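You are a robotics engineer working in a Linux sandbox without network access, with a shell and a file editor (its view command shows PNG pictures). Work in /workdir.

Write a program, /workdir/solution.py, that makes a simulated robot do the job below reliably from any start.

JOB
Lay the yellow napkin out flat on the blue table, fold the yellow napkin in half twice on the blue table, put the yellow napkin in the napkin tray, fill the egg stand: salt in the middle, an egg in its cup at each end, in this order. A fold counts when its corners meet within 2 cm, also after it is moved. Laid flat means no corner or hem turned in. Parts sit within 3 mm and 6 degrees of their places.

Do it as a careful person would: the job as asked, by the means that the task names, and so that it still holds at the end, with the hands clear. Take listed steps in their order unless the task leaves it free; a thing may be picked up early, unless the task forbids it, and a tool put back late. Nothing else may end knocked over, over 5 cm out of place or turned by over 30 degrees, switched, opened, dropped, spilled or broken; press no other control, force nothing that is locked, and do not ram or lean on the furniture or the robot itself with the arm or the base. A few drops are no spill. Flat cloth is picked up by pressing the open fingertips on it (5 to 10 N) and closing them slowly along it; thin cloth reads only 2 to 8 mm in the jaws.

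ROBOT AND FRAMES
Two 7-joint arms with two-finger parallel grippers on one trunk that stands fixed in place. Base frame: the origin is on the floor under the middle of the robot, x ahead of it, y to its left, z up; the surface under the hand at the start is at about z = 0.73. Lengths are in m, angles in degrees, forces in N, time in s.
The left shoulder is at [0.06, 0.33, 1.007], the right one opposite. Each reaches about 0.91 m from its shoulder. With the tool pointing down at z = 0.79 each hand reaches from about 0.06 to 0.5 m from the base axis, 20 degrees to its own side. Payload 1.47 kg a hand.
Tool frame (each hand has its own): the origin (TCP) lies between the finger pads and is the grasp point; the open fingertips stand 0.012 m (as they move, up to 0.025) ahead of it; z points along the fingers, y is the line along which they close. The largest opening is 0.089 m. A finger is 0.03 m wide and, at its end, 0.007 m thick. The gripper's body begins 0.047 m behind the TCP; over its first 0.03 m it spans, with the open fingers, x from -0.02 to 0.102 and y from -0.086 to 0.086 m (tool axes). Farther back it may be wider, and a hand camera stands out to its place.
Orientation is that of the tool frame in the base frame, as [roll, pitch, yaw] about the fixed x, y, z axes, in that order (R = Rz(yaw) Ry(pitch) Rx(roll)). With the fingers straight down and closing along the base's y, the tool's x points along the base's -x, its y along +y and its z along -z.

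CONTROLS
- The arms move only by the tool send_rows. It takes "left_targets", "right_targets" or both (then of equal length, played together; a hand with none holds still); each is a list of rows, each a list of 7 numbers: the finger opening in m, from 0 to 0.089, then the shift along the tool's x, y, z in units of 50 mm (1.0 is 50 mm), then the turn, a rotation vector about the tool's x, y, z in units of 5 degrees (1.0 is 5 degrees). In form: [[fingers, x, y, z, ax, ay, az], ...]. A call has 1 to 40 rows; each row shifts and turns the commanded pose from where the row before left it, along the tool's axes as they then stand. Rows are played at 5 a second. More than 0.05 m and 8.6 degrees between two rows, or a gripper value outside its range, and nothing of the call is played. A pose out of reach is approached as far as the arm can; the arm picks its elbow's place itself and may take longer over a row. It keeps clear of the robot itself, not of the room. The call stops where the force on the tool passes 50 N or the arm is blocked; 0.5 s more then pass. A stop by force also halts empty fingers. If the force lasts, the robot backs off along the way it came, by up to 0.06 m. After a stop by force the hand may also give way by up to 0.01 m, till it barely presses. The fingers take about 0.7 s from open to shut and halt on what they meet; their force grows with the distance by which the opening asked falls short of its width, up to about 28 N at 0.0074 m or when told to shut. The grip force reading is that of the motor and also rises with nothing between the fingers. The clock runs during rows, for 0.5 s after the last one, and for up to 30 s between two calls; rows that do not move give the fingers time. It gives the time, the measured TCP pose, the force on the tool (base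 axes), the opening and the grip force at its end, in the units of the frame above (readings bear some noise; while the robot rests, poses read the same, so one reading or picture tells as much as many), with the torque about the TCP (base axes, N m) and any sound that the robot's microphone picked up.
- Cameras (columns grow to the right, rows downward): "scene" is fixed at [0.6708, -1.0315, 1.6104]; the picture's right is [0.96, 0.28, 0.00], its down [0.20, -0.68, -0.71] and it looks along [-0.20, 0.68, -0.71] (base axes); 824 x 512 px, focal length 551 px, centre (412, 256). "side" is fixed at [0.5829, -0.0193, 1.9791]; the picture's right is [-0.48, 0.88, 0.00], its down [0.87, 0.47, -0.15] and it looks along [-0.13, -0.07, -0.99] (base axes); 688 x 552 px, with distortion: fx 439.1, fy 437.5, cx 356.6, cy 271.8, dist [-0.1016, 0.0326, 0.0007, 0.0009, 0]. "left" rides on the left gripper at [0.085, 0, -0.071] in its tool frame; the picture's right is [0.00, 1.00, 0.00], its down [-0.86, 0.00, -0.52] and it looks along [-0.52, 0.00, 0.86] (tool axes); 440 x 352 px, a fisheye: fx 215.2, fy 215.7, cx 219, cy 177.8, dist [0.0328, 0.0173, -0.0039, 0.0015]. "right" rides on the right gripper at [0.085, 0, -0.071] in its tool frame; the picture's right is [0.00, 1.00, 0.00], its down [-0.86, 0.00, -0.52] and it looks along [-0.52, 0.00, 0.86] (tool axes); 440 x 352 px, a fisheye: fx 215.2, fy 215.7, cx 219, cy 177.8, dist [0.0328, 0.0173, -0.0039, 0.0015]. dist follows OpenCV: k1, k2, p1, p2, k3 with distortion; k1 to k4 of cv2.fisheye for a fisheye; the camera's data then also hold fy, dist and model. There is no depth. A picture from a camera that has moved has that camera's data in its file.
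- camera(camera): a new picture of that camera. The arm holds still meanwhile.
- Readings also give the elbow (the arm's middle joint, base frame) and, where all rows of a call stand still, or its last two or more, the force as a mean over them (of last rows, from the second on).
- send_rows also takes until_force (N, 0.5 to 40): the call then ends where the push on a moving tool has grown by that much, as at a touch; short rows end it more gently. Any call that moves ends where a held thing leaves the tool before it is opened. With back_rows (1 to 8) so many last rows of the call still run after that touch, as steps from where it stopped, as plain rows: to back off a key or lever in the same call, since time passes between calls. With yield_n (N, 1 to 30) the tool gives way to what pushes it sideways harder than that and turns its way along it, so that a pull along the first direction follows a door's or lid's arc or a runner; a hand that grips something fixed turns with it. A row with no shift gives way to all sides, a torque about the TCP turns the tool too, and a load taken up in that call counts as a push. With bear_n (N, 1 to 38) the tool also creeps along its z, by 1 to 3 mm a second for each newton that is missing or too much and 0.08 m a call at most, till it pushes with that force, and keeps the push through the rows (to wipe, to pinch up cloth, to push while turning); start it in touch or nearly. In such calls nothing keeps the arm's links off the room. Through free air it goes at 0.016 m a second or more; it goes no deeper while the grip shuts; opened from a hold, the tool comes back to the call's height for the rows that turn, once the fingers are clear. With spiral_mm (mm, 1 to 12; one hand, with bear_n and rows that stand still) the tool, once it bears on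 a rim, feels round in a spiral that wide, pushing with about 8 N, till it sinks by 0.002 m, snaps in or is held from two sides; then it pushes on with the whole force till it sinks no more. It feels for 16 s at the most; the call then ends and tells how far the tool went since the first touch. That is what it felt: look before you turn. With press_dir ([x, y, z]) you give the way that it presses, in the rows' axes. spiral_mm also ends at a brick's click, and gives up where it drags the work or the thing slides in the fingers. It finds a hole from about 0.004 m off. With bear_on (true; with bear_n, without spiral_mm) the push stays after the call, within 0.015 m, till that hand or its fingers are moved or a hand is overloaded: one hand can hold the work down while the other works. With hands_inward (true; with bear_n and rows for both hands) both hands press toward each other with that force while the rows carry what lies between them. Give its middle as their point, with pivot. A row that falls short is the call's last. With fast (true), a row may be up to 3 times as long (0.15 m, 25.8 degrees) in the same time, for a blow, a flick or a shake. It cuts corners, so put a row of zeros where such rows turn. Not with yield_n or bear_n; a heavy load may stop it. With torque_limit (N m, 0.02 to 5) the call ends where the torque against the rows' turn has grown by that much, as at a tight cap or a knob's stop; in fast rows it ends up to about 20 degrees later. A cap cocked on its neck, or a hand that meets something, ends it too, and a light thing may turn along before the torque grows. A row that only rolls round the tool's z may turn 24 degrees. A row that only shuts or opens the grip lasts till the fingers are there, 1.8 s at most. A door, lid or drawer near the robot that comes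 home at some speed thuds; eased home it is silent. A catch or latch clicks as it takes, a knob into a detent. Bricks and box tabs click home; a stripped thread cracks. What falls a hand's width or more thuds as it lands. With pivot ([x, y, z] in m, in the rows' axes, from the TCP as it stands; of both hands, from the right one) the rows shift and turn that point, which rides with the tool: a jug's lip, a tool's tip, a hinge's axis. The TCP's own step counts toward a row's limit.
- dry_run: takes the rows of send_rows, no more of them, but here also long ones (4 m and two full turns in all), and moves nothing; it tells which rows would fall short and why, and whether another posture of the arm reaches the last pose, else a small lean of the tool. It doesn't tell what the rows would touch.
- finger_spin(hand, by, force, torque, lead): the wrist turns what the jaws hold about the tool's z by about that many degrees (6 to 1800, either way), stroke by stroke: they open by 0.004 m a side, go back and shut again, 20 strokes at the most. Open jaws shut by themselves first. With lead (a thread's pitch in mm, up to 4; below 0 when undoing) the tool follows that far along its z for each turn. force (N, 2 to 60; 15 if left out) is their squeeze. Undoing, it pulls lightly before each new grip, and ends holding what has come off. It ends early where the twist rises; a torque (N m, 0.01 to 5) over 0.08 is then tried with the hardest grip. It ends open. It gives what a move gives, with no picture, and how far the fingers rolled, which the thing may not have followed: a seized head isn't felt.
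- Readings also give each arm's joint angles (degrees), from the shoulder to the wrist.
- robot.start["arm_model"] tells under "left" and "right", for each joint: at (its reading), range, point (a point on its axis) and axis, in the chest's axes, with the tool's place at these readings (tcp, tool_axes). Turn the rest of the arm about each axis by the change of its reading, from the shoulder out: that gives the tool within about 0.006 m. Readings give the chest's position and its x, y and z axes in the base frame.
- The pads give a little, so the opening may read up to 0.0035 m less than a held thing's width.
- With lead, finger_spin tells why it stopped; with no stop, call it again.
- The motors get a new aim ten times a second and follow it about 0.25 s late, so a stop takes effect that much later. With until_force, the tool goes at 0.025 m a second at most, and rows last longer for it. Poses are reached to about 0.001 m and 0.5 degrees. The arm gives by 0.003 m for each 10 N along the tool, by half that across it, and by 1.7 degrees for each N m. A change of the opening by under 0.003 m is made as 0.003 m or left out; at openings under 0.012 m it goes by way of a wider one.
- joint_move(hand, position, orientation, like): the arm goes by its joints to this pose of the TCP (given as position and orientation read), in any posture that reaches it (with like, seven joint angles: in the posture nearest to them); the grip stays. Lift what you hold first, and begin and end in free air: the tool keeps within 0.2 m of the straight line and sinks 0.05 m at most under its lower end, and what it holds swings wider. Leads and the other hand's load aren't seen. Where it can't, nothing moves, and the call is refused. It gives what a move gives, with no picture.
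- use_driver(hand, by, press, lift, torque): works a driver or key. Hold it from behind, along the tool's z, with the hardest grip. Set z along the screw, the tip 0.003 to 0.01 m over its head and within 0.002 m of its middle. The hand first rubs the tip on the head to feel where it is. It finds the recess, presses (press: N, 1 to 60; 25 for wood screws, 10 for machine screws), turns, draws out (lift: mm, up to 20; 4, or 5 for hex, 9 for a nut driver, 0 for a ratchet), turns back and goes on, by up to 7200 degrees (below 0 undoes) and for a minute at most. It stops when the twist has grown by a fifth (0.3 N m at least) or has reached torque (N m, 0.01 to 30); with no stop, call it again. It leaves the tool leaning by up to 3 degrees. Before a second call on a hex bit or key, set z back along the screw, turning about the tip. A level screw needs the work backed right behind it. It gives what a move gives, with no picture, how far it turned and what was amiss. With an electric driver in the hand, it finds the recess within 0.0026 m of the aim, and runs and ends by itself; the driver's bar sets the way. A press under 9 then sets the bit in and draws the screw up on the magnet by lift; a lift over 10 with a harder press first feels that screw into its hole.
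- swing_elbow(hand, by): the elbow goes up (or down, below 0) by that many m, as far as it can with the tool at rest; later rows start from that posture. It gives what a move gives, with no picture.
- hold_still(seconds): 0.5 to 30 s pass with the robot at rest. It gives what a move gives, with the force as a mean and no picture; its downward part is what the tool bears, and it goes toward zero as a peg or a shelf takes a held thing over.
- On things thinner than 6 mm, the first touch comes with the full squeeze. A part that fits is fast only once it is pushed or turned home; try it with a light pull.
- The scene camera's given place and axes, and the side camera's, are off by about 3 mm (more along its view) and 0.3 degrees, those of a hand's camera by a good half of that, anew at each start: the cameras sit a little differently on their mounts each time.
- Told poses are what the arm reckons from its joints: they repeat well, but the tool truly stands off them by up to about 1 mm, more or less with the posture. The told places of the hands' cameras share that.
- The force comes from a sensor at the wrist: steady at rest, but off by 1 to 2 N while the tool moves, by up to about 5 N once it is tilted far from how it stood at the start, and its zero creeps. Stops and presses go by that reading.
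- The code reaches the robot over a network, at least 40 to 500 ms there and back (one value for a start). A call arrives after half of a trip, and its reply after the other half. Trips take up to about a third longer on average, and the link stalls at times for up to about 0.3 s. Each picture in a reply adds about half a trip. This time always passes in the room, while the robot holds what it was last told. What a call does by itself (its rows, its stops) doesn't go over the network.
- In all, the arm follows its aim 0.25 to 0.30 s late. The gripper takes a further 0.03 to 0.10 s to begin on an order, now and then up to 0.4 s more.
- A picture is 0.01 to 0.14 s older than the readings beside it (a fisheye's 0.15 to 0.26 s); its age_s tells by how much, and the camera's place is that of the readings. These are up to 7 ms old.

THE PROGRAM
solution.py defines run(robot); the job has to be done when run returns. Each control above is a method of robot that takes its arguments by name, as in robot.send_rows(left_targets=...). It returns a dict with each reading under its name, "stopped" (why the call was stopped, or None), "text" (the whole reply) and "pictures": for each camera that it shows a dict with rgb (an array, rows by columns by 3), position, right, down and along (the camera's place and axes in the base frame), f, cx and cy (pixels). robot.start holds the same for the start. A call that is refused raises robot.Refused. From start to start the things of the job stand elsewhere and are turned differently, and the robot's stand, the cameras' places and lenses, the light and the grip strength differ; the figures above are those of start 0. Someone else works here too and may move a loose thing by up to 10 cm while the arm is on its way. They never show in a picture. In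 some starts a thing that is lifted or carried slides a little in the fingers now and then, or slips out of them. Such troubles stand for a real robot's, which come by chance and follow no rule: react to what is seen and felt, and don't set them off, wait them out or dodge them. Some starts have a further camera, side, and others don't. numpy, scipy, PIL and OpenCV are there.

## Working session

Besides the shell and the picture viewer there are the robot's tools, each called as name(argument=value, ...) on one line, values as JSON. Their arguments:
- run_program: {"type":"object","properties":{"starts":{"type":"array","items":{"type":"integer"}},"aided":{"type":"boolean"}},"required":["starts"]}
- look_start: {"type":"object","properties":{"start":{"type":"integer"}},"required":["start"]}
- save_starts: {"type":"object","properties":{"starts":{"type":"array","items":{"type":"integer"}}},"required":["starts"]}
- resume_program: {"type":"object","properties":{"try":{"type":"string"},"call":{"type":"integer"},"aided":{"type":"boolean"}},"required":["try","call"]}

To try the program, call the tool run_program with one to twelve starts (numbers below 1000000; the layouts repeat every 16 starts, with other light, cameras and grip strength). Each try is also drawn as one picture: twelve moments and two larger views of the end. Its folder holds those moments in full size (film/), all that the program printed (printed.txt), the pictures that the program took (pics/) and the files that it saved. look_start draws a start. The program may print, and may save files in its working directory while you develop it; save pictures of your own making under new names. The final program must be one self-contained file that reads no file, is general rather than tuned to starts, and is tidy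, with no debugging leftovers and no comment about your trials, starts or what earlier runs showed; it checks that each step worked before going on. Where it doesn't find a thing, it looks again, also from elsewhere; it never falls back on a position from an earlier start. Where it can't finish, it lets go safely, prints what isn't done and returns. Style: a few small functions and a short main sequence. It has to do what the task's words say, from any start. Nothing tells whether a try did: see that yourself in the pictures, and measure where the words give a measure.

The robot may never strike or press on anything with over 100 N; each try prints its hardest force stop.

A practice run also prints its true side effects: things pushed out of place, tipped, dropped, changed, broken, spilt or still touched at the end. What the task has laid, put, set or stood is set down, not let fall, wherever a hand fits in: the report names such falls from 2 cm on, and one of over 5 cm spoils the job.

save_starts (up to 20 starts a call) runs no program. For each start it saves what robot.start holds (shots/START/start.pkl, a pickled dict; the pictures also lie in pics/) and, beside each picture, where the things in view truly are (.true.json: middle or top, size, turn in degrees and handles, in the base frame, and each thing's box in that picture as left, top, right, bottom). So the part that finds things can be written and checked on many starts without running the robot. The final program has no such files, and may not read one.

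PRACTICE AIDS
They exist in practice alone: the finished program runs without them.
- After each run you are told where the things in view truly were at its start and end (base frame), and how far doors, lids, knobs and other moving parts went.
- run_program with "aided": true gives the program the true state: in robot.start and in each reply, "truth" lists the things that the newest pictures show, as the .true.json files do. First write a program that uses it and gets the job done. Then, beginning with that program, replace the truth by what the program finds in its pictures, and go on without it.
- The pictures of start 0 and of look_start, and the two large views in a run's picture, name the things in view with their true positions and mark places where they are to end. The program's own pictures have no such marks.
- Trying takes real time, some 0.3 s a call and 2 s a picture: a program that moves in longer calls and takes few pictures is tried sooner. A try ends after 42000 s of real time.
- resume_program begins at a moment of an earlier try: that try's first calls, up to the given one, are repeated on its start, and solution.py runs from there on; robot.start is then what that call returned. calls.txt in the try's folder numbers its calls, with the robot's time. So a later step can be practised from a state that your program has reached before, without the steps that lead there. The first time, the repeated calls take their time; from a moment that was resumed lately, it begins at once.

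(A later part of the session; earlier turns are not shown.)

```bash
cd /workdir; cat src/e_place.py
```

```text
# ---------------------------------------------------------------- the table and what stands on it

SMALL = ['stand', 'holder', 'egg', 'egg', 'cup', 'cup', 'salt']
CLEAR = 0.865                                             # TCP height that passes over everything


def eye(xy, height, yaw):
    """The pose from which a hand's camera sees a place clear of its own fingers."""
    return at(xy + heading(yaw) * (0.085 - 0.27 * height), TABLE + height - 0.071), down(yaw), OPEN


class Table:
    """The table's front and left edges, and the rigid things on it."""

    def __init__(self, arms):
        arms.travel({h: ((0.33, 0.27 * SIDE[h], 1.08), down(0), OPEN) for h in HANDS})
        self.front, self.left = table_edges(arms.picture('left'))
        self.things = []
        self.survey(arms, {'left': SMALL, 'right': ['tray']})

    def spot(self, from_front, from_left):
        return np.array([self.front + from_front, self.left - from_left])

    def all(self, kind):
        return [t for t in self.things if t.kind == kind]

    def one(self, kind):
        return self.all(kind)[0]

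    def on_top(self, xy):
        return (xy[..., 0] > self.front - 0.005) & (xy[..., 0] < self.front + 0.55) & (np.abs(self.left - 0.51 - xy[..., 1]) < 0.5)

    def survey(self, arms, wanted):
        """Finds the kinds wanted of each hand's camera, from further places if need be."""
        middles = {'left': self.spot(0.18, 0.23), 'right': self.spot(0.23, 0.76)}
        for shift, yaw in (((0, 0), 0), ((0.02, 0), 90), ((-0.04, 0.08), 45), ((0.04, 0.14), 135)):
            arms.travel({h: eye(middles[h] + np.multiply(shift, (1, -SIDE[h])), 0.4, yaw * SIDE[h]) for h in wanted})
            for hand, kinds in wanted.items():
                view = Overhead(arms.picture(hand), middles[hand], 0.34)
                self.things = [t for t in self.things if t.kind not in kinds]
                self.things += find(view, kinds, self.on_top(view.xy), self.things)
            wanted = {h: kinds for h, kinds in wanted.items() if any(len(self.all(k)) < kinds.count(k) for k in kinds)}
            if not wanted:
                return
        raise Failed('not everything was found on the table')

    def room(self, xy, skip=None):
        """Free table around these places."""
        return np.min([t.gap(xy) for t in self.things if t is not skip], 0)

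    def leeway(self, points, skip=()):
        """How near these points in space come to the things, or to the cabinet at the table's left end."""
        beside = lambda t: np.abs(t.gap(points[:, :2]) + 0.003) - 0.003 if t.kind == 'tray' else t.gap(points[:, :2])
        gaps = [np.maximum(beside(t), points[:, 2] - t.top()) for t in self.things if t not in skip]
        return np.min([*gaps, np.maximum(self.left - points[:, 1], points[:, 2] - 0.9)])

    def floor(self, xy, margin, skip=()):
        """The height of what lies under these places, or within the margin of them."""
        return np.max([np.where(t.gap(xy) < margin, t.top(), TABLE) for t in self.things if t not in skip], 0)


class Patch:
    """A square of table for the napkin, with its own axes: away from the robot, and to the left."""

    def __init__(self, centre, yaw):
        self.centre, self.yaw = np.asarray(centre), yaw
        self.away, self.left = heading(yaw), heading(yaw + 90)
        self.corners = box(centre, (CLOTH, CLOTH), yaw)

    def point(self, away, left):
        return self.centre + away * self.away + left * self.left


def choose_patch(table):
    """The best place for the open napkin between the things that have to stay."""
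    centres = table.spot(0, 0) + np.mgrid[0.175:0.28:0.01, -0.58:-0.36:0.005].reshape(2, -1).T
    fixed = np.concatenate([resample(box(t.xy, BLOCKS[t.kind], t.yaw), 40) for t in table.things if t.kind in BLOCKS])
    loose = np.array([t.xy for t in table.things if t.kind not in BLOCKS])
    choices = []
    for yaw in range(-16, 17, 4):
        outside = lambda points: np.abs((points - centres[:, None]) @ np.c_[heading(yaw), heading(yaw + 90)]).max(-1) - CLOTH / 2
        depth = box((0, 0), (CLOTH, CLOTH), yaw)[:, 0].max()
        room, edge = outside(fixed).min(1), centres[:, 0] - depth - table.front
        merit = (np.minimum(room, 0.02) + 0.2 * np.minimum(room, 0.05) + np.minimum(edge, 0.02) - 0.0002 * abs(yaw)
                 - 0.002 * (outside(loose) < 0.06).sum(1) - 0.15 * np.maximum(0, centres[:, 0] + depth - 0.68))
        choices.append((merit.max(), Patch(centres[merit.argmax()], yaw)))
    return best(choices)[1]


# ---------------------------------------------------------------- moving cups, eggs and salt

DEPTH = {'cup': 0.009, 'egg': 0.018, 'salt': 0.017}       # of a thing's waist ahead of the TCP
SQUEEZE = 0.006
RIMS = {'salt': (TABLE + 0.02, 0.0165), 'cup': (TABLE + 0.02, 0.019), 'egg': (TABLE + 0.0575, 0.025)}     # of what takes each
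PROBES = np.array([(0, 0, 0), (1.6, 0, 0), (-1.6, 0, 0), (0, 1.4, 0), (0, -1.4, 0), (3.2, 0, 0), (-3.2, 0, 0)]) / 1000


def rise(arms):
    return {'left': (at(arms.position('left'), max(CLEAR, arms.position('left')[2])),)}


def look_down(arms, xy, yaw=180):
    """A picture from the left camera, right above this place."""
    p = at(xy + 0.085 * heading(yaw), CLEAR)
    arms.travel(rise(arms), {'left': (p, reaching('left', p, yaw), 0.02)}, {})
    return arms.picture('left')


def find_rim(arms, table, kind, index, yaw=180):
    """The middle of the hole or cup in the stand that is to take this kind; looks for the stand anew if it is not there."""
    for attempt in range(3):
        stand = table.one('stand')
        hole = holes(stand)[index]
        merit, centre = fit_circle(look_down(arms, hole, yaw), hole, *RIMS[kind])
        log('rim', kind, index, merit, (centre - hole) * 1000)
        if merit > 0.68:
            stand.xy += centre - hole
            return centre
        table.survey(arms, {'left': SMALL})
    raise Failed(f'the place for the {kind} in the egg stand is not to be seen')


def calibrate(arms, table):
    """Finds how the left camera sits on its mount: its error turns with the hand, the stand does not."""
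    first, second = (find_rim(arms, table, 'salt', 0, yaw) for yaw in (90, 270))
    if np.linalg.norm(second - first) < 0.014:
        arms.lens_offset['left'] += down(90).T @ at(second - first, 0) / 2
    log('lens', arms.lens_offset['left'] * 1000)


def locate(arms, table, thing):
    """Fits a thing closely from right above it, following it if it has moved; False if it is not seen."""
    others, loose = [t for t in table.things if t is not thing], [t for t in table.things if t.kind in RADIUS]
    for attempt in range(4):
        aim, pic = thing.xy, look_down(arms, thing.xy)
        view = Overhead(pic, aim, 0.2, thing.waist()[2])
        guesses = [thing] + find(view, [thing.kind], table.on_top(view.xy) & (np.linalg.norm(view.xy - aim, axis=-1) < 0.15), others)
        merit, found = best(fit_from_above(pic, guess, table.floor(guess.xy, 0, loose)) for guess in guesses)
        note_things(arms, view, [found], merit)
        vars(thing).update(vars(found))
        if np.linalg.norm(thing.xy - aim) < 0.009:
            return merit > 0.5
    return False


def still_there(arms, thing):
    view = Overhead(arms.picture('left'), thing.xy, 0.09, thing.waist()[2])
    contrast, seen = refine(view, likeness(view, thing.kind), thing)
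    log('still', contrast, (seen.xy - thing.xy) * 1000)
    return contrast > 0.15 and np.linalg.norm(seen.xy - thing.xy) < 0.008


def grasp_pose(thing, yaw, lean=0):
    """The left hand's pose for a thing, leaning over its top by so much if it lies."""
    axes = reaching('left', thing.waist() + UP * 0.02, yaw) @ turn((0, 1, 0), -lean)
    return thing.waist() + axes @ (0.006 * (lean > 0 and thing.kind == 'egg'), 0, -DEPTH[thing.kind]), axes


def grasp_yaw(table, thing, skip=None):
    """The yaw at which the left hand has the most room at a thing."""
    beneath = [t for t in table.things if t is skip or t.gap(thing.xy) < 0]

    def merit(yaw):
        p, axes = grasp_pose(thing, yaw)
        return min(0.02, table.leeway(hand_points(p, axes, 2 * RADIUS[thing.kind] + 0.022), beneath)) - 0.05 * abs(axes[2, 1]) - 2e-5 * abs(yaw - 135)
    return max([yaw for yaw in thing.yaw % 180 + np.array([0, 180]) if yaw < 325] if thing.lying else range(30, 271, 15), key=merit)


class Hold:
    """A thing in the left hand, and the hand's pose in that thing's own axes."""

    def __init__(self, arms, thing):
        hand = arms.axes('left')
        offset = hand.T @ (arms.position('left') - thing.waist()) * (1, 0, 1)
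        self.arms, self.thing, self.axes = arms, thing, thing.axes().T @ hand
        self.offset, self.body = self.axes @ offset, (thing.body() - thing.waist()) @ hand - offset

    def pose(self, goal):
        return goal.waist() + goal.axes() @ self.offset, goal.axes() @ self.axes

    def firm(self):
        return abs(self.arms.width('left') - 2 * RADIUS[self.thing.kind]) < SQUEEZE - 0.0017


def release(arms, thing):
    """Lets a thing slide out of the fingers before they open wide and rise."""
    arms.move({'left': (None, None, arms.width('left') + 0.003), 'rows': 2}, {'rows': 4},
              {'left': (None, None, 2 * RADIUS[thing.kind] + 0.015)}, {'rows': 2},
              {'left': (arms.position('left') + UP * 0.03,), 'step': 0.015}, rise(arms))


def hover(arms, thing, p, axes):
    arms.move({'left': (at(p, CLEAR), axes)},
              {'left': (at(p, max(0.82, thing.top() + 0.035)), None, 2 * RADIUS[thing.kind] + 0.022)}, {'rows': 2})


def grasp(arms, thing, p, axes):
    """Comes down round a thing and takes it; None if the fingers meet something on the way or do not hold it."""
    arms.move({'left': (p, axes)}, {'rows': 1}, step=0.005, until_force=6)
    if arms.position('left')[2] < p[2] + (0.02 if thing.lying else 0.005):
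        arms.move({'left': (None, None, 2 * RADIUS[thing.kind] - SQUEEZE)})
        hold = Hold(arms, thing)
        log('picked', thing.kind, arms.width('left'), arms.state['left_grasp_force'], arms.position('left') - p)
        if hold.firm():
            return hold
    release(arms, thing)


def pick(arms, table, thing, lean=0):
    """Looks closely and takes a thing; None if that fails."""
    for attempt in range(3):
        if not locate(arms, table, thing):
            return None
        yaw = (thing.yaw + 180) % 360 if lean and thing.lying else grasp_yaw(table, thing)
        pose = grasp_pose(thing, yaw, lean * thing.lying)
        hover(arms, thing, *pose)
        if still_there(arms, thing):
            thing.yaw = thing.yaw if thing.lying else yaw
            return grasp(arms, thing, *pose)


def carry(arms, table, hold, goal):
    """Takes what is held to just above the goal, no higher than the things on the way demand."""
    start, end = (pack('left', *pose, arms.grip['left']) for pose in ((arms.position('left'), arms.axes('left')), hold.pose(goal)))
    poses = [unpack(v) for v in np.linspace(start, end, 6 + int(np.linalg.norm((end - start)[:3]) / 0.02))]
    bodies = [np.r_[p + hold.body @ axes.T, hand_points(p, axes, opening)] for p, axes, opening in poses]
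    lifts = [(table.floor(body[:, :2], 0.012, [hold.thing]) + 0.017 - body[:, 2]).max() for body in bodies]
    lifts = ndimage.maximum_filter1d(np.maximum(lifts, 0.008), 3)
    arms.move(*({'left': (p + UP * lift, axes)} for (p, axes, _), lift in zip(poses, lifts)), step=0.025)


def lower(arms, hold, goal, shift):
    """Lowers what is held till it touches; gives how high above the goal that was."""
    p, axes = hold.pose(goal)
    p = p + axes @ shift
    arms.move({'left': (at(p, arms.position('left')[2] + 0.003 * shift.any()), axes)}, {'rows': 1})
    arms.move({'left': (p - UP * 0.012,)}, step=0.0025, until_force=3)
    log('lower', goal.kind, shift * 1000, (arms.position('left') - p) * 1000, arms.width('left'))
    return arms.position('left')[2] - p[2]


def put(arms, table, hold, goal):
    """Sets down what is held. If it does not go into its hole, after some feeling about, it is set aside instead."""
    snug = goal.foot > TABLE and goal.kind != 'egg'
    slack, high = 0.005 if snug else 0.018, np.inf
    carry(arms, table, hold, goal)
    for shift in PROBES if snug else PROBES[:1]:
        if hold.firm() and high > slack:
            high = lower(arms, hold, goal, shift)
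    held = hold.firm()
    if held and goal.foot > TABLE and not -0.006 < high < slack:
        put(arms, table, hold, spare_place(table, hold.thing))
        return False
    if held:
        vars(hold.thing).update(vars(goal))
    release(arms, goal)
    return held


def free_spot(table, merit):
    """The place on the table that the left hand reaches with the most merit."""
    grid = np.mgrid[table.front + 0.04:0.68:0.01, table.left - 0.55:table.left - 0.06:0.01].reshape(2, -1).T
    return grid[np.argmax(merit(grid) + in_reach('left', np.c_[grid, np.full(len(grid), 0.78)], down(0)))]


def spare_place(table, thing, patch=None):
    """Somewhere to leave a thing as it is: a standing egg in its holder, the rest on free table outside the patch."""
    if thing.kind == 'egg' and not thing.lying:
        hole = max(holes(table.one('holder')), key=lambda xy: min(t.gap(xy) for t in table.all('egg') if t is not thing))
        place = Thing('egg', hole, foot=SEATS['holder', 'egg'])
    else:
        def merit(xy):
            room = np.minimum(table.room(xy, thing), gap(patch.corners, xy) - 0.03 if patch else 1)
            return np.minimum(room, 0.06) - 0.01 * np.linalg.norm(xy - thing.xy, axis=1)
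        place = Thing(thing.kind, free_spot(table, merit), thing.yaw, lying=thing.lying)
    if not place.lying:
        place.yaw = grasp_yaw(table, place, thing)
    return place


def clear_patch(arms, table, patch):
    """Sets aside what stands in the napkin's way."""
    for attempt in range(10):
        thing = next((t for t in table.things if t.kind in RADIUS and t.foot == TABLE and gap(patch.corners, t.xy) < 0.06), None)
        if thing is None:
            return
        hold = pick(arms, table, thing)
        if hold:
            put(arms, table, hold, spare_place(table, thing, patch))
        table.survey(arms, {'left': SMALL})
    raise Failed('the table is not clear for the napkin')


def bench(table, thing):
    """A place with room for the hand to lean both ways over a thing that lies with its top away from the robot."""
    def merit(xy):
        room = np.min([table.room(xy + (x, y), thing) for x in np.linspace(-0.1, 0.1, 5) for y in (-0.04, 0, 0.04)], 0)
        reached = in_reach('left', np.c_[xy + (0.01, 0), np.full(len(xy), 0.77)], down(180) @ turn((0, 1, 0), -30))
        room = np.minimum(room, xy[:, 0] - table.front - 0.04)
        return np.minimum(room, 0.04) - 0.02 * np.linalg.norm(xy - thing.xy, axis=1) + reached * (xy[:, 1] < table.left - 0.11)
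    return free_spot(table, merit)


def take_upright(arms, table, thing):
    """Takes a thing so that it can be set upright. One that lies is laid on free table and taken with a leaning hand."""
    hold = pick(arms, table, thing)
    if hold and thing.lying:
        hold = put(arms, table, hold, Thing(thing.kind, bench(table, thing), lying=True)) and pick(arms, table, thing, lean=30)
        if hold and thing.kind != 'egg':
            hold = put(arms, table, hold, Thing(thing.kind, thing.xy)) and pick(arms, table, thing)
    return hold


def sits(arms, kind, rim):
    """Whether a thing of this kind shows at this place in the stand, and whether it sits squarely there."""
    pic, z = look_down(arms, rim), SEATS['stand', kind] + WIDEST[kind]
    view = Overhead(pic, rim, 0.04, z)
    merit, centre = fit_circle(pic, rim, z, RADIUS[kind])
    there = view.sample(likeness(view, kind), rim + 0.7 * RADIUS[kind] * CIRCLE).mean() > 0.35
    log('sits', kind, there, merit, (centre - rim) * 1000, seated(arms))
    return there, there and merit > 0.8 and np.linalg.norm(centre - rim) < 0.003


def lift_out(arms, table, egg):
    """Takes a leaning egg from its cup, with the fingertips above the rim, and leaves it on free table."""
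    p, axes = grasp_pose(egg, egg.yaw)
    hover(arms, egg, p, axes)
    hold = grasp(arms, egg, p + UP * 0.0075, axes)
    if not hold:
        raise Failed('an egg leans in its cup')
    put(arms, table, hold, Thing('egg', bench(table, egg), egg.yaw))


def seat(arms, table, kind, index):
    """Brings a thing of this kind to its place in the stand and looks at whether it sits there."""
    rim, stand = find_rim(arms, table, kind, index), table.one('stand')
    choose = max if index == 2 else min
    thing = choose(table.all(kind), key=lambda t: np.linalg.norm(t.xy - holes(stand)[1]))
    hold = take_upright(arms, table, thing)
    if not hold:
        return False
    put(arms, table, hold, Thing(kind, rim, stand.yaw % 180 - 90 * thing.lying, SEATS['stand', kind]))
    there, square = sits(arms, kind, rim)
    if there:
        vars(thing).update(vars(Thing(kind, rim, stand.yaw % 180 + 90, SEATS['stand', kind])))
    if there and not square and kind == 'egg':
        lift_out(arms, table, thing)
    return square


def fill_stand(arms, table):
    arms.travel({'right': aside('right', (0, table.left - 0.4))})
    table.survey(arms, {'left': SMALL})
    for kind, index in (('salt', 0), ('cup', 1), ('cup', 2), ('egg', 1), ('egg', 2)):
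        for attempt in range(5):
            done = seat(arms, table, kind, index)
            log('SEAT', kind, index, done, seated(arms))
            if done:
                break
            table.survey(arms, {'left': ['stand'] + [kind] * SMALL.count(kind)})
        else:
            raise Failed(f'the {kind} is not in its place in the egg stand')
```

```bash
cd /workdir; cat src/c_vision.py src/d_things.py
```

```text
# ---------------------------------------------------------------- pictures

def project(pic, points):
    """Pixel (column, row) of base-frame points in a hand camera's fisheye picture."""
    v = np.asarray(points, float) - pic['position']
    x, y, z = v @ pic['right'], v @ pic['down'], v @ pic['along']
    r = np.maximum(np.hypot(x, y), 1e-9)
    angle = np.arctan2(r, z)
    scale = angle * np.polyval([*pic['dist'][::-1], 1], angle ** 2) / r
    return np.stack([pic['cx'] + pic['f'] * scale * x, pic['cy'] + pic['fy'] * scale * y], -1) - 0.5


def log_colours(pic):
    r, g, b = np.log(cv2.GaussianBlur(pic['rgb'].astype(np.float32), (0, 0), 0.6) + 4).transpose(2, 0, 1)
    return np.dstack([r - g, g - b, g])


def table_hue(pic):
    """Redness and yellowness of the table, the bluest wide surface in a picture from well above it."""
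    upper = log_colours(pic)[:210, 60:380].reshape(-1, 3)
    upper = upper[upper[:, 2] > np.log(55), :2]
    return np.median(upper[upper.sum(1) < np.percentile(upper.sum(1), 10) + 0.15], 0)


def tints(pic):
    """Per pixel, against the table's blue: redness, yellowness and brightness (log ratios)."""
    colours = log_colours(pic)
    upper = colours[:210, 60:380].reshape(-1, 3)
    off = np.abs(upper[:, :2] - pic['hue']).sum(1) + (upper[:, 2] < np.log(55))
    return colours - np.r_[pic['hue'], np.median(upper[off <= max(0.08, np.percentile(off, 3)), 2])].astype(np.float32)


class Overhead:
    """A picture laid onto a level plane: rows run along x, columns along y."""

    def __init__(self, pic, centre, half, z=TABLE, cell=0.001):
        self.cell, self.origin, self.z, self.lens = cell, np.asarray(centre[:2]) - half, z, pic['position']
        self.pic = pic  # debug
        count = np.round(2 * np.broadcast_to(half, 2) / cell).astype(int)
        self.xy = self.origin + cell * np.moveaxis(np.indices(count), 0, -1)
        self.uv = project(pic, np.dstack([self.xy, np.full(count, z)])).astype(np.float32)
        self.red, self.yellow, self.light = cv2.remap(tints(pic), self.uv, None, cv2.INTER_LINEAR,
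                                                      borderValue=(0, 0, -9)).transpose(2, 0, 1)

    def sample(self, image, xy):
        return ndimage.map_coordinates(image, np.moveaxis((xy - self.origin) / self.cell, -1, 0), order=1)

    def silhouette(self, points):
        """The polygon, counterclockwise, that a convex body covers in this view."""
        rays = points - self.lens
        flat = (self.lens + rays * (self.z - self.lens[2]) / rays[:, 2:])[:, :2]
        return flat[cv2.convexHull(flat.astype(np.float32), returnPoints=False)[:, 0]]

    def covered(self, polygon, margin=0.0):
        mask = np.zeros(self.red.shape, np.uint8)
        cv2.fillPoly(mask, [np.round((polygon - self.origin) / self.cell).astype(np.int32)[:, ::-1]], 1)
        return morph(mask, cv2.MORPH_DILATE, round(margin / self.cell))


def disc(radius):
    return cv2.getStructuringElement(cv2.MORPH_ELLIPSE, (2 * radius + 1,) * 2)


def morph(mask, operation, radius):
    return cv2.morphologyEx(mask.astype(np.uint8), operation, disc(radius)) > 0


def napkin_mask(view):
    yellow = morph((view.yellow > 0.42) & (view.yellow > 1.6 * view.red) & (view.light > -1.2), cv2.MORPH_OPEN, 2)
    wood = morph((view.red > 0.33) & (view.yellow < 1.35 * view.red), cv2.MORPH_OPEN, 4)
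    pale = (view.red + view.yellow > 0.25) & (view.light > -0.7) & ~morph(wood, cv2.MORPH_DILATE, 3)
    rim = view.red + view.yellow > 0.45 * cv2.dilate(view.red + view.yellow, disc(3))
    mask = morph(yellow | (pale & rim & morph(yellow, cv2.MORPH_DILATE, 16)), cv2.MORPH_CLOSE, 2)
    labels, count = ndimage.label(morph(mask, cv2.MORPH_OPEN, 1))
    if count == 0:
        return mask
    return ndimage.binary_fill_holes(labels == 1 + np.argmax(ndimage.sum(yellow, labels, range(1, count + 1))))


def trace(view, mask):
    """The mask's outline in the base frame, counterclockwise, a point every millimetre."""
    ring = max(cv2.findContours(mask.astype(np.uint8), cv2.RETR_EXTERNAL, cv2.CHAIN_APPROX_NONE)[0], key=len)
    ring = ndimage.gaussian_filter1d(view.origin + view.cell * ring[:, 0, ::-1], 1.2, axis=0, mode='wrap')
    ring = ring if cv2.contourArea(ring.astype(np.float32), True) > 0 else ring[::-1]
    return resample(ring)


def resample(polygon, count=None):
    """Evenly spaced points round a polygon: so many, or one every millimetre."""
    closed = np.r_[polygon, polygon[:1]]
    way = np.r_[0, np.cumsum(np.linalg.norm(np.diff(closed, axis=0), axis=1))]
    stops = np.linspace(0, way[-1], count or max(3, round(way[-1] / 0.001)), endpoint=False)
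    return np.stack([np.interp(stops, way, closed[:, k]) for k in (0, 1)], 1)


def cross(a, b):
    return a[..., 0] * b[..., 1] - a[..., 1] * b[..., 0]

# ---------------------------------------------------------------- finding the rigid things

BLOCKS = {'tray': (0.245, 0.245, 0.028), 'stand': (0.192, 0.068, 0.02), 'holder': (0.128, 0.056, 0.02)}
PROFILES = {                                              # (radius, height) from the foot up
    'cup': [(0.018, 0), (0.018, 0.008), (0.009, 0.014), (0.009, 0.019), (0.019, 0.026), (0.0235, 0.035), (0.025, 0.047)],
    'salt': [(0.014, 0), (0.0155, 0.002), (0.0155, 0.048), (0.011, 0.052), (0.011, 0.061)],
    'egg': [(0.021 * np.sin(t) * (1 + 0.1 * np.cos(t)), 0.028 * (1 - np.cos(t))) for t in np.linspace(0, np.pi, 21)]}
RADIUS = {'cup': 0.025, 'egg': 0.021, 'salt': 0.0155}
WIDEST = {'cup': 0.047, 'egg': 0.028, 'salt': 0.049}      # height of the outline that is seen from above
WAIST = {'cup': 0.045, 'egg': 0.025, 'salt': 0.038}       # where the pads take a thing
LYING_TILT = {'cup': 80, 'egg': 92, 'salt': 90}
SEATS = {('holder', 'egg'): TABLE + 0.004, ('stand', 'salt'): TABLE + 0.0105,
         ('stand', 'cup'): TABLE + 0.0105, ('stand', 'egg'): TABLE + 0.035}
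CIRCLE = np.array([heading(a) for a in range(0, 360, 4)])


def box(centre, size, yaw):
    a, b = heading(yaw) * size[0] / 2, heading(yaw + 90) * size[1] / 2
    return np.asarray(centre[:2]) + np.array([a + b, b - a, -a - b, a - b])


BODIES = {**{kind: np.array([at(r * way, z) for r, z in rings for way in CIRCLE[::3]]) for kind, rings in PROFILES.items()},
          **{kind: np.array([at(p, z) for p in box((0, 0), size, 0) for z in (0, size[2])]) for kind, size in BLOCKS.items()}}


def height(kind):
    return BODIES[kind][:, 2].max()


class Thing:
    """A thing's kind and the place of its waist. A lying thing's yaw is the way in which its top lies."""

    def __init__(self, kind, xy, yaw=0.0, foot=TABLE, lying=False):
        self.kind, self.xy, self.yaw, self.foot, self.lying = kind, np.array(xy, float), yaw, foot, lying

    def axes(self):
        return turn(UP, self.yaw) @ turn((0, 1, 0), LYING_TILT[self.kind] if self.lying else 0)

    def waist(self):
        return at(self.xy, self.foot + (RADIUS[self.kind] if self.lying else WAIST.get(self.kind, 0)))

    def body(self):
        return (BODIES[self.kind] - UP * WAIST.get(self.kind, 0)) @ self.axes().T + self.waist()

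    def top(self):
        return self.foot + (2 * RADIUS[self.kind] if self.lying else height(self.kind))

    def gap(self, points):
        """Distance of points on the table from this thing."""
        if self.kind in BLOCKS:
            return gap(box(self.xy, BLOCKS[self.kind], self.yaw), points)
        if self.lying:
            middle = self.xy + heading(self.yaw) * (height(self.kind) / 2 - WAIST[self.kind])
            return gap(box(middle, (height(self.kind), 2 * RADIUS[self.kind]), self.yaw), points)
        return np.linalg.norm(points - self.xy, axis=-1) - RADIUS[self.kind]


def gap(polygon, points):
    """Distance of points from a convex counterclockwise polygon; below 0 inside it."""
    edges = np.roll(polygon, -1, 0) - polygon
    offsets = np.asarray(points)[..., None, :] - polygon
    share = np.clip((offsets * edges).sum(-1) / (edges ** 2).sum(-1), 0, 1)
    distance = np.linalg.norm(offsets - share[..., None] * edges, axis=-1).min(-1)
    return np.where((cross(edges, offsets) > 0).all(-1), -distance, distance)


def ramp(value, low, high):
    return np.clip((value - low) / (high - low), 0, 1)


def likeness(view, kind):
    """How much each place in the view has this kind's colour, from 0 to 1."""
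    red, yellow, light = view.red, view.yellow, view.light
    brown = ramp(red, 0.1, 0.35) * ramp(yellow - 1.35 * red, 0.25, 0.05)
    pale = ramp(light, -0.55, -0.25) * ramp(red, 0.38, 0.28) * ramp(yellow, 0.45, 0.33)

    def with_gloss(blue):
        shine = cv2.morphologyEx(light, cv2.MORPH_TOPHAT, disc(5))
        return np.maximum(blue, ramp(shine, 0.15, 0.35) * ramp(red, 0.3, 0.2) * cv2.dilate(blue, disc(7)))
    return {'tray': lambda: brown * ramp(light, -1.6, -1.1) * ramp(yellow - red, -0.15, 0),
            'stand': lambda: brown * ramp(light, -0.1, -0.45),
            'egg': lambda: ramp(red, 0.2, 0.36) * ramp(yellow - red, 0.22, 0.1) * ramp(light, -0.65, -0.35),
            'holder': lambda: ramp(yellow, 0.04, 0.17) * ramp(light, -1.1, -0.8) * ramp(yellow - red, 0.25, 0.15),
            'salt': lambda: pale * ramp(red + yellow, 0.05, 0.2),
            'cup': lambda: with_gloss(ramp(-yellow, 0.03, 0.2) * ramp(light, -2.2, -1.7) * ramp(light, 0.1, -0.2))}[kind]()


def spot(view, colour, kind, allowed):
    """How well a patch of this colour has the kind's size and shape at best, and the thing at that place in the view."""
    shrink = lambda image: cv2.resize(image.astype(np.float32), None, fx=0.25, fy=0.25, interpolation=cv2.INTER_AREA)
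    xy, colour, allowed = shrink(view.xy), shrink(colour), shrink(allowed) > 0.5
    half = int(max(BLOCKS.get(kind, [0.05])) * 0.71 / (4 * view.cell)) + 4
    offsets = 4 * view.cell * (np.moveaxis(np.indices((2 * half + 1,) * 2), 0, -1) - half)
    choices = []
    for yaw in range(0, {'tray': 90, 'stand': 180, 'holder': 180}.get(kind, 1), 5):
        distance = Thing(kind, (0, 0), yaw).gap(offsets)
        inside, around = distance < 0, (distance > 0.006) & (distance < 0.016)
        score = allowed * cv2.filter2D(colour, -1, inside / inside.sum() - 0.6 * around / around.sum(), borderType=cv2.BORDER_CONSTANT)
        choices.append((score.max(), Thing(kind, xy.reshape(-1, 2)[score.argmax()], yaw)))
    return best(choices)


def climb(merit, start, steps):
    """The highest merit near these values, and the values that give it."""
    count = len(start)
    result = optimize.minimize(lambda v: -merit(start + v * steps), np.zeros(count), method='Nelder-Mead', options=dict(
        initial_simplex=np.r_[np.zeros((1, count)), np.eye(count)] - 0.25, xatol=0.03, fatol=1e-3))
    return -result.fun, start + result.x * steps


def normals(ring):
    along = np.roll(ring, -1, 0) - np.roll(ring, 1, 0)
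    return along[:, ::-1] * [1, -1] / np.linalg.norm(along, axis=1, keepdims=True)


def refine(view, colour, thing):
    """The thing shifted and turned till its silhouette lies on the colour's border, with the contrast there."""
    def placed(pose):
        return Thing(thing.kind, pose[:2], pose[2], thing.foot, thing.lying)

    def contrast(pose):
        ring = resample(view.silhouette(placed(pose).body()), 120)
        steps = normals(ring) * depth * np.array([0.3, 0.65, 1])[:, None, None]
        return np.mean(view.sample(colour, ring - steps) - view.sample(colour, ring + steps))
    pose = np.r_[thing.xy, thing.yaw]
    for depth in (0.009, 0.003):
        merit, pose = climb(contrast, pose, depth * np.array([0.5, 0.5, 400]))
    return merit, placed(pose)


def settle(view, colour, rough, others):
    """Turns a place in the view into one on the table, or in a hole of the holder or the stand."""
    def standing_on(foot):
        shift = (view.lens[:2] - rough.xy) * (foot + 0.6 * height(rough.kind) - view.z) / (view.lens[2] - view.z)
        return Thing(rough.kind, rough.xy + shift, rough.yaw, foot)
    seats = [(hole, SEATS[block.kind, rough.kind]) for block in others if (block.kind, rough.kind) in SEATS for hole in holes(block)]
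    foot = next((foot for hole, foot in seats if np.linalg.norm(standing_on(foot).xy - hole) < 0.018), TABLE)
    return refine(view, colour, standing_on(foot))[1]


def holes(block):
    return [block.xy + offset * heading(block.yaw % 180) for offset in {'holder': (-0.037, 0.037), 'stand': (0, -0.064, 0.064)}[block.kind]]


def find(view, kinds, allowed, known=()):
    """Finds these kinds one after the other, each in what the earlier ones leave unexplained."""
    found = list(known)
    napkin = morph(napkin_mask(view), cv2.MORPH_DILATE, 3)
    for kind in kinds:
        colour = likeness(view, kind) * ~napkin * (allowed | (kind != 'tray'))
        rest = colour.copy()
        for other in found:
            if (other.kind, kind) not in SEATS and not ({kind, other.kind} == {'egg', 'cup'} and other.foot > TABLE):
                rest[view.covered(view.silhouette(other.body()), 0.003)] = 0
        match, thing = spot(view, rest, kind, allowed)
        if match > (0.2 if kind == 'stand' else 0.3):
            found.append(settle(view, rest if kind == 'salt' else colour, thing, found))
    return found[len(known):]


def colour_planes(view):
    return np.stack([2 * view.red, 2 * view.yellow, view.light])


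def fit_outline(view, ring, pose):
    """Lays a closed outline onto the view's edges; gives how much of it lies on them, and its x, y and yaw."""
    ring, outward = ring @ [1, 1j], normals(ring) @ [1, 1j]
    grid = np.mgrid[-1:1:13j, -1:1:13j, -1:1:7j].reshape(3, -1).T
    for blur, reach, swing in ((0.002, 0.014, 45), (0.001, 0.004, 12), (0.0007, 0.0015, 4)):
        size = blur / view.cell
        slopes = sum(way * size * ndimage.gaussian_filter(colour_planes(view), (0, size, size), order) for way, order in ((1, (0, 1, 0)), (1j, (0, 0, 1))))
        slopes *= ~morph(view.light < -3.5, cv2.MORPH_DILATE, round(3 * size) + 3)
        poses = pose + grid * (reach, reach, swing)
        spin = np.exp(1j * np.radians(poses[:, 2:]))
        cells = np.round(((poses[:, :2] - view.origin) @ [[1], [1j]] + spin * ring) / view.cell)
        across = (slopes[:, cells.real.astype(int), cells.imag.astype(int)] / (spin * outward)).real
        merit = np.tanh(np.linalg.norm(across, axis=0) / 0.14).mean(1)
        pose = poses[merit.argmax()]
    return merit.max(), pose


def fit_circle(pic, xy, z, radius):
    """How clearly a level circle shows near this place, and its centre."""
    view = Overhead(pic, xy, 0.06, z, 0.0005)
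    merit, pose = fit_outline(view, radius * CIRCLE, np.r_[xy, 0])
    rings = (radius + np.arange(-0.004, 0.003, 0.0005))[:, None, None] * CIRCLE
    sharpness = lambda centre: sum((np.diff(view.sample(plane, centre + rings).mean(1)) ** 2).sum() for plane in colour_planes(view))
    return merit, climb(sharpness, pose[:2], 0.0015)[1]


def fit_from_above(pic, rough, floor):
    """The thing fitted closely, standing where it was seen or lying on this floor, with the merit of the fit."""
    kind, lowered = rough.kind, height(rough.kind) / 2 - WAIST[rough.kind]
    merit, centre = fit_circle(pic, rough.xy, rough.foot + WIDEST[kind], RADIUS[kind])
    choices = [(merit + 0.06, Thing(kind, centre, foot=rough.foot))]
    view = Overhead(pic, rough.xy, 0.06, floor + RADIUS[kind] + 0.002, 0.0005)
    side = np.array(PROFILES[kind])[:, ::-1] - (height(kind) / 2, 0)
    for yaw in range(0, 360, 90):
        merit, pose = fit_outline(view, resample(np.r_[side * (1, -1), side[::-1]], 90), np.r_[rough.xy, yaw])
        choices.append((merit, Thing(kind, pose[:2] - lowered * heading(pose[2]), pose[2], floor, lying=True)))
    return best(choices)


def table_edges(pic):
    """The x of the table's front edge and the y of its left edge."""
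    view = Overhead(pic, (0.5, 0.1), np.array([0.35, 0.5]), cell=0.002)
    blue = morph((np.abs(view.red + view.yellow) < 0.16) & (view.light > -0.8), cv2.MORPH_OPEN, 7)
    blue |= morph(napkin_mask(view), cv2.MORPH_DILATE, 1)
    labels, count = ndimage.label(blue)
    if count == 0:
        raise Failed('the blue table is not in view')
    table = labels == np.bincount(labels[blue]).argmax()
    front = np.percentile(table.argmax(0)[table.any(0)], 40)
    left = np.percentile((table.shape[1] - 1 - table[:, ::-1].argmax(1))[table.any(1)], 80)
    return view.origin + view.cell * np.array([front + 3, left])
```

```bash
cd /workdir; cat src/f_napkin.py; cat exp/lib7.py exp/e46.py; cat x.sh build.sh
```

```text
# ---------------------------------------------------------------- reading the napkin

STRIPE = 0.025
STRIPE_MARGINS = (0.017, 0.042)         # between the outer stripes and their hems
INSET = 0.015                           # from a corner to the middle of the fingers

# A place to pinch: its index on the rim, how surely it is a corner of the cloth, and how far it stands out.
Site = collections.namedtuple('Site', 'index xy inward corner tip')


def normal(v):
    return np.array([-v[1], v[0]])


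def meeting(p, u, q, v):
    """Where the line through p along u meets the line through q along v."""
    return p + u * cross(q - p, v) / cross(u, v)


class Outline:
    """The napkin as seen from above: its rim, counterclockwise, and its white stripes."""

    def __init__(self, view, mask):
        self.view, self.rim = view, trace(view, mask)
        self.middle = view.xy[mask].mean(0)
        self.spread = cv2.contourArea(self.rim.astype(np.float32)) / CLOTH ** 2
        self.white = (view.yellow < 0.66 * np.percentile(view.yellow[mask], 70)).astype(np.float32)
        back, ahead = self.rim - np.roll(self.rim, 14, 0), np.roll(self.rim, -14, 0) - self.rim
        self.bend = np.degrees(np.arctan2(cross(back, ahead), (back * ahead).sum(1)))
        self.tips = np.flatnonzero((self.bend == ndimage.maximum_filter1d(self.bend, 25, mode='wrap')) & (self.bend > 33))

    def nearest(self, xy):
        return self.rim[np.linalg.norm(self.rim - xy, axis=1).argmin()]

    def walk(self, i, way):
        return self.rim[(i + way * np.arange(400)) % len(self.rim)]

    def stripe_beside(self, points, inward):
        """How well a stripe runs along these points at one of the margins that it keeps from a hem."""
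        near = np.linspace(0.002, 0.006, 3)
        margins = np.add.outer(STRIPE_MARGINS, (-0.002, 0, 0.002)).reshape(-1, 1, 1, 1)
        inner, outer = (self.view.sample(self.white, points + (margins + offsets[:, None, None]) * inward).mean((1, 2))
                        for offsets in (np.r_[near, STRIPE - near], np.r_[-near, STRIPE + near]))
        return (inner - outer).max()

    def corner(self, i):
        """How surely a tip is a corner of the cloth: square, with a stripe along one of its hems."""
        ahead, back = self.walk(i, 1), self.walk(i, -1)
        flanks = unit(ahead[40] - ahead[8]), unit(back[40] - back[8])
        if abs(flanks[0] @ flanks[1]) > 0.32:
            return 0.0
        apex = meeting(ahead[8], flanks[0], back[8], flanks[1])
        match = max(self.stripe_beside(apex + np.outer(np.arange(0.008, 0.06, 0.003), a), b) for a, b in (flanks, flanks[::-1]))
        return ramp(match, 0.45, 0.7) * ramp(np.linalg.norm(apex - self.rim[i]), 0.016, 0.007)

    def hem(self, i, j):
        """How surely the rim from i to j is one hem: straight, with the stripes beside it or square to it."""
        count, chord = (j - i) % len(self.rim), self.rim[j] - self.rim[i]
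        straight = ramp(np.linalg.norm(chord) * 1000 / max(count, 1), 0.88, 0.96)
        if not straight or not 80 < count < 370:
            return 0.0
        points, inward = self.walk(i, 1)[6:count - 6:4], normal(unit(chord))
        band = self.view.sample(self.white, points + np.arange(0.005, 0.05, 0.004)[:, None, None] * inward)
        square = band.mean(0).var() / (band.var() + 0.02)
        return straight * max(0.15, ramp(self.stripe_beside(points, inward), 0.25, 0.6), 0.8 * ramp(square, 0.4, 0.7))

    def sites(self):
        sites, step = [], round(INSET * 1000)
        for i in self.tips:
            ahead, back, corner, tip = self.walk(i, 1), self.walk(i, -1), self.corner(i), ramp(self.bend[i], 30, 100)
            sites += [Site(i, flank[step], way * normal(unit(flank[42] - flank[6])), corner, 0.6 * tip) for way, flank in ((1, ahead), (-1, back))]
            if self.bend[i] > 55:
                sites.append(Site(i, ahead[0], unit(ahead[25] + back[25] - 2 * ahead[0]), corner, tip))
        for i in range(0, len(self.rim), 18):
            if np.abs(np.roll(self.bend, 16 - i)[:33]).max() < 33:
                sites.append(Site(i, self.rim[i], normal(unit(self.walk(i, 1)[14] - self.walk(i, -1)[14])), 0.0, 0.0))
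        return sites

    def worth(self, a, b):
        """How much holding these two sites promises to open the napkin, and whether they end one whole hem."""
        a, b = (a, b) if (b.index - a.index) % len(self.rim) < len(self.rim) / 2 else (b, a)
        chord, hem = self.rim[b.index] - self.rim[a.index], self.hem(a.index, b.index)
        length, across = np.linalg.norm(chord), ramp(min(s.inward @ normal(unit(chord)) for s in (a, b)), 0.5, 0.9)
        whole = hem * across * ramp(length, CLOTH - 0.03, CLOTH - 0.012) * (length < CLOTH + 0.015) * ramp(min(a.tip, b.tip), 0.2, 0.4)
        doubled = hem * min(a.corner, b.corner) * (length < CLOTH - 0.03)
        ends = sum(0.8 * s.corner + 0.3 * s.tip for s in (a, b)) * (1 - 0.7 * doubled)
        return ends + min(length, 0.33) / 0.3 + (1.5 * hem + 2 * whole) * (0.7 + 0.3 * across), whole > 0.3

    def quadrangle(self):
        """The corners of the four lines that fit the rim best, counterclockwise."""
        rough = cv2.boxPoints(cv2.minAreaRect(self.rim.astype(np.float32)))
        rough = rough[::1 if cross(rough[1] - rough[0], rough[2] - rough[1]) > 0 else -1]
        lines = []
        for a, b in zip(rough, np.roll(rough, -1, 0)):
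            share = (self.rim - a) @ (b - a) / ((b - a) @ (b - a))
            side = self.rim[(np.abs(share - 0.5) < 0.36) & (cross(unit(b - a), self.rim - self.middle) < 0)]
            lines.append(cv2.fitLine(side.astype(np.float32), cv2.DIST_L1, 0, 1e-4, 1e-3).reshape(2, 2))
        return np.array([meeting(p, u, q, v) for (u, p), (v, q) in zip(np.roll(lines, 1, 0), lines)], float)

    def facing(self, way):
        """The corners, counterclockwise, beginning with the side that faces this way."""
        corners = self.quadrangle()
        sides = np.roll(corners, -1, 0) - corners
        return np.roll(corners, -np.argmax([cross(way, unit(side)) for side in sides]), 0)

    def sides(self):
        corners = self.quadrangle()
        return np.linalg.norm(np.roll(corners, -1, 0) - corners, axis=1)

    def blunt(self):
        return np.array([np.linalg.norm(self.rim - corner, axis=1).min() for corner in self.quadrangle()])

    def is_flat(self, slack=0.0):
        return self.spread > 0.95 - 3 * slack and self.sides().min() > CLOTH - 0.016 - slack and self.blunt().max() < 0.009 + slack

    def misfit(self, folds):
        """How far the rim is from the rectangle that so many true folds leave."""
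        excess = np.sort(self.sides()) - CLOTH / np.repeat([1 + (folds > 0), 1 + (folds > 1)], 2) - 0.003
        return max(excess.max(), -0.6 * excess.min(), self.blunt().max(), 0.1 * (0.97 - self.spread * 2 ** folds))


def aside(hand, xy):
    return at((0.38, xy[1] + SIDE[hand] * 0.3), 1.06), down(270 * SIDE[hand]), OPEN


def view_napkin(arms, table, xy):
    """Looks from above, and again from elsewhere while the napkin is not wholly in view."""
    others = [table.spot(0.2, 0.5), table.spot(0.2, 0.25), table.spot(0.2, 0.75)]
    for attempt in range(5):
        xy = np.clip(xy, table.spot(0.1, 0.8), table.spot(0.26, 0.25))
        arms.settle({'right': eye(xy, 0.42, -270), 'left': aside('left', (0, min(xy[1], table.left - 0.4)))})
        view = Overhead(arms.picture('right'), xy, 0.32)
        mask = napkin_mask(view) & (view.xy[..., 0] > table.front - 0.03)
        if mask.sum() < 3000:
            xy = others[attempt % 3]
            continue
        outline = Outline(view, mask)
        note(arms, outline)
        if np.abs(outline.rim[:, 1] - xy[1]).max() < 0.22 or np.abs(outline.middle[1] - xy[1]) < 0.03:
            return outline
        xy = outline.middle
    raise Failed('the napkin is not in view')


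def calibrate_right(arms, xy):
    """Finds how the right camera sits on its mount: its error turns with the hand, the napkin does not."""
    views = []
    for yaw, half in ((-90, 0.1), (-270, 0.085)):
        p = at(np.clip(xy, (0.4, -0.4), (0.52, -0.1)) + 0.085 * heading(yaw), 1.06)
        arms.travel({'right': (p, down(yaw), OPEN)})
        views.append(Overhead(arms.picture('right'), xy, half).yellow)
    match = ndimage.zoom(cv2.matchTemplate(*views, cv2.TM_CCOEFF_NORMED), 121 / 31, order=3)
    shift = (np.array(np.unravel_index(match.argmax(), match.shape)) - 60) / 4000
    if match.max() > 0.8:
        arms.lens_offset['right'] += down(-270).T @ at(shift, 0) / 2
    log('lens right', arms.lens_offset['right'] * 1000, match.max())


def near_corner(arms, hand, expected, way):
    """The napkin's corner beside this hand, at the end from which this way leads; None if it is not near the place."""
    view = Overhead(arms.picture(hand), expected, 0.11)
    inward, steps = -SIDE[hand] * normal(way), np.arange(-0.05, 0.08, 0.001)
    cloth = view.sample(napkin_mask(view).astype(np.float32), expected + steps[:, None, None] * way + steps[:, None] * inward) > 0.5
    i, j = np.unravel_index(np.where(cloth, np.add.outer(steps, steps), 1).argmin(), cloth.shape)
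    if min(i, j) < 10 or max(i, j) > 90:
        return None
    return expected + np.median(steps[cloth[:, j + 8:j + 36].argmax(0)]) * way + np.median(steps[cloth[i + 8:i + 32].argmax(1)]) * inward


def is_unmoved(arms, hand, outline, xy):
    """Whether this hand's camera shows the napkin's rim near this place where the outline has it."""
    view = Overhead(arms.picture(hand), xy, 0.09)
    drawn, near = view.covered(outline.rim), np.linalg.norm(view.xy - xy, axis=-1) < 0.045
    seen = napkin_mask(view) & near
    overlap = (drawn & seen).sum() / (drawn & near | seen).sum()
    log('unmoved', overlap)
    return overlap > 0.6


class Stub(Table):
    front, left = 0.27, 0.395

    def __init__(self, arms):
        self.things = [Thing('tray', (0.452, -0.367), -117), Thing('holder', (0.419, 0.221), -97), Thing('egg', (0.328, 0.242)), Thing('stand', (0.565, 0.22), -90)]


def run(robot):
    arms = Arms(robot)
    ARMS.append(arms)
    table = Stub(arms)
    patch = Patch((0.47, -0.04), 0)
    arms.hue['right'] = table_hue(robot.camera(camera='right')['pictures']['right'])
    outline = view_napkin(arms, table, np.array([0.45, -0.04]))
    arms.picture('left')
    try:
        slide(arms, table, outline, patch.away, patch.centre, (-85, -75, -60))
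        outline = fold_in_half(arms, table, patch, view_napkin(arms, table, patch.centre), fold_second, 1)
        log('QUARTER', outline.misfit(2), outline.sides(), outline.blunt())
        inspect(arms, outline)
        stow(arms, table, patch, outline)
        truth(arms, 'in')
    except Exception:
        import traceback
        log(*traceback.format_exc().split('\n')[-6:])
cat src/[a-y]_*.py "$@" > solution.py; python3 -c "import solution"
cd /workdir; cat src/[a-z]_*.py > solution.py; python3 -c "import solution"
```

```bash
cd /workdir; grep -v "changed by as much" runs/048_start89/log.txt | awk '$1>190 && $1<240' | cut -c1-260; sed -n 118,150p runs/048_start89/calls.txt | cut -c1-200
```

```text
 197.1 TRUTH slid apart 331 own=[[0.295, 0.018, 0.721], [0.31, 0.011, 0.73], [0.625, 0.007, 0.746], [0.622, 0.005, 0.742]] top=0.748 open=0.5
 199.1 view 11 0.480 [0.338, 0.156, 0.327, 0.159] [5.0, 3.0, 0.0, 6.0] own=[[0.295, 0.018, 0.721], [0.31, 0.011, 0.73], [0.625, 0.007, 0.746], [0.622, 0.005, 0.742]] top=0.748 open=0.5
 199.1 quad [[0.2916, -0.1429], [0.6299, -0.1465], [0.6288, 0.0091], [0.3016, 0.0159]]
 199.1 joints [19, -28, -2, 128, -1, 80, 107] [52, 6, -25, 92, 2, 82, 116]
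 199.1 FOLD out 0.045 {'left': 48, 'right': 55} [0.3005, -0.0705] span 0.077
 199.1 TRUTH before apart 331 own=[[0.295, 0.018, 0.721], [0.31, 0.011, 0.73], [0.625, 0.007, 0.746], [0.622, 0.005, 0.742]] top=0.748 open=0.5
 201.9 unmoved 0.962
 209.0 under [0.2, 2.0, 1.2] [0.2, -2.8, -1.5]
 212.2 TRUTH shut apart 314 own=[[0.312, 0.008, 0.771], [0.325, 0.007, 0.765], [0.625, 0.007, 0.746], [0.622, 0.005, 0.742]] top=0.771 open=0.49
 217.6 TRUTH hung apart 339 own=[[0.307, 0.011, 1.076], [0.312, 0.009, 1.06], [0.323, -0.005, 0.738], [0.304, -0.006, 0.743]] top=1.079 open=0.07
 223.6 corners [0.3745, 0.011] None expected [[0.3505, 0.009], [0.3505, -0.135]]
 223.6 TRUTH look apart 116 own=[[0.442, 0.009, 0.83], [0.455, 0.007, 0.823], [0.384, 0.011, 0.731], [0.385, 0.005, 0.734]] top=0.831 open=0.26
 226.1 tips [[0.3867, -0.0332, 0.7471], [0.3862, -0.1061, 0.7457]] [0.0019, 0.0019]
 227.3 SHORT {'left': [0.003, 0.015, -0.003], 'right': [0.003, -0.009, -0.001]} []
 229.5 TRUTH released apart 18 own=[[0.386, 0.021, 0.739], [0.397, 0.018, 0.74], [0.384, 0.013, 0.731], [0.385, 0.008, 0.732]] top=0.748 open=0.27
 232.0 view 15 0.264 [0.171, 0.155, 0.171, 0.18] [6.0, 2.0, 1.0, 4.0] own=[[0.386, 0.021, 0.739], [0.397, 0.018, 0.74], [0.384, 0.013, 0.731], [0.385, 0.008, 0.732]] top=0.748 open=0.27
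 232.0 quad [[0.3774, -0.1579], [0.5479, -0.1448], [0.552, 0.0102], [0.3811, 0.0217]]
 232.0 joints [16, -28, 0, 128, 0, 80, 106] [50, 6, -23, 92, 2, 82, 117]
 232.0 QUARTER 0.012 [0.171, 0.1551, 0.1713, 0.1797] [0.0061, 0.0019, 0.0009, 0.0041]
 235.1 TRUTH close apart 18 own=[[0.386, 0.021, 0.739], [0.397, 0.018, 0.74], [0.384, 0.013, 0.731], [0.385, 0.008, 0.732]] top=0.748 open=0.27
118 193.7 s send_rows
119 195.5 s send_rows
120 197.1 s send_rows
121 197.2 s camera
122 199.1 s send_rows
123 199.1 s camera
124 199.4 s camera
125 199.6 s dry_run
126 199.7 s camera
127 201.9 s send_rows
128 202.0 s camera
129 203.5 s send_rows
130 209.0 s send_rows
131 212.2 s send_rows
132 212.3 s camera
133 213.7 s send_rows
134 213.8 s camera
135 213.9 s camera
136 217.6 s send_rows
137 217.7 s camera
138 223.6 s send_rows
139 223.7 s camera
140 223.8 s camera
141 224.0 s camera
142 224.1 s camera
143 224.2 s camera
144 226.1 s send_rows
145 227.3 s send_rows
146 229.5 s send_rows
147 229.6 s camera
148 232.0 s send_rows
149 232.1 s camera
150 232.3 s camera
```

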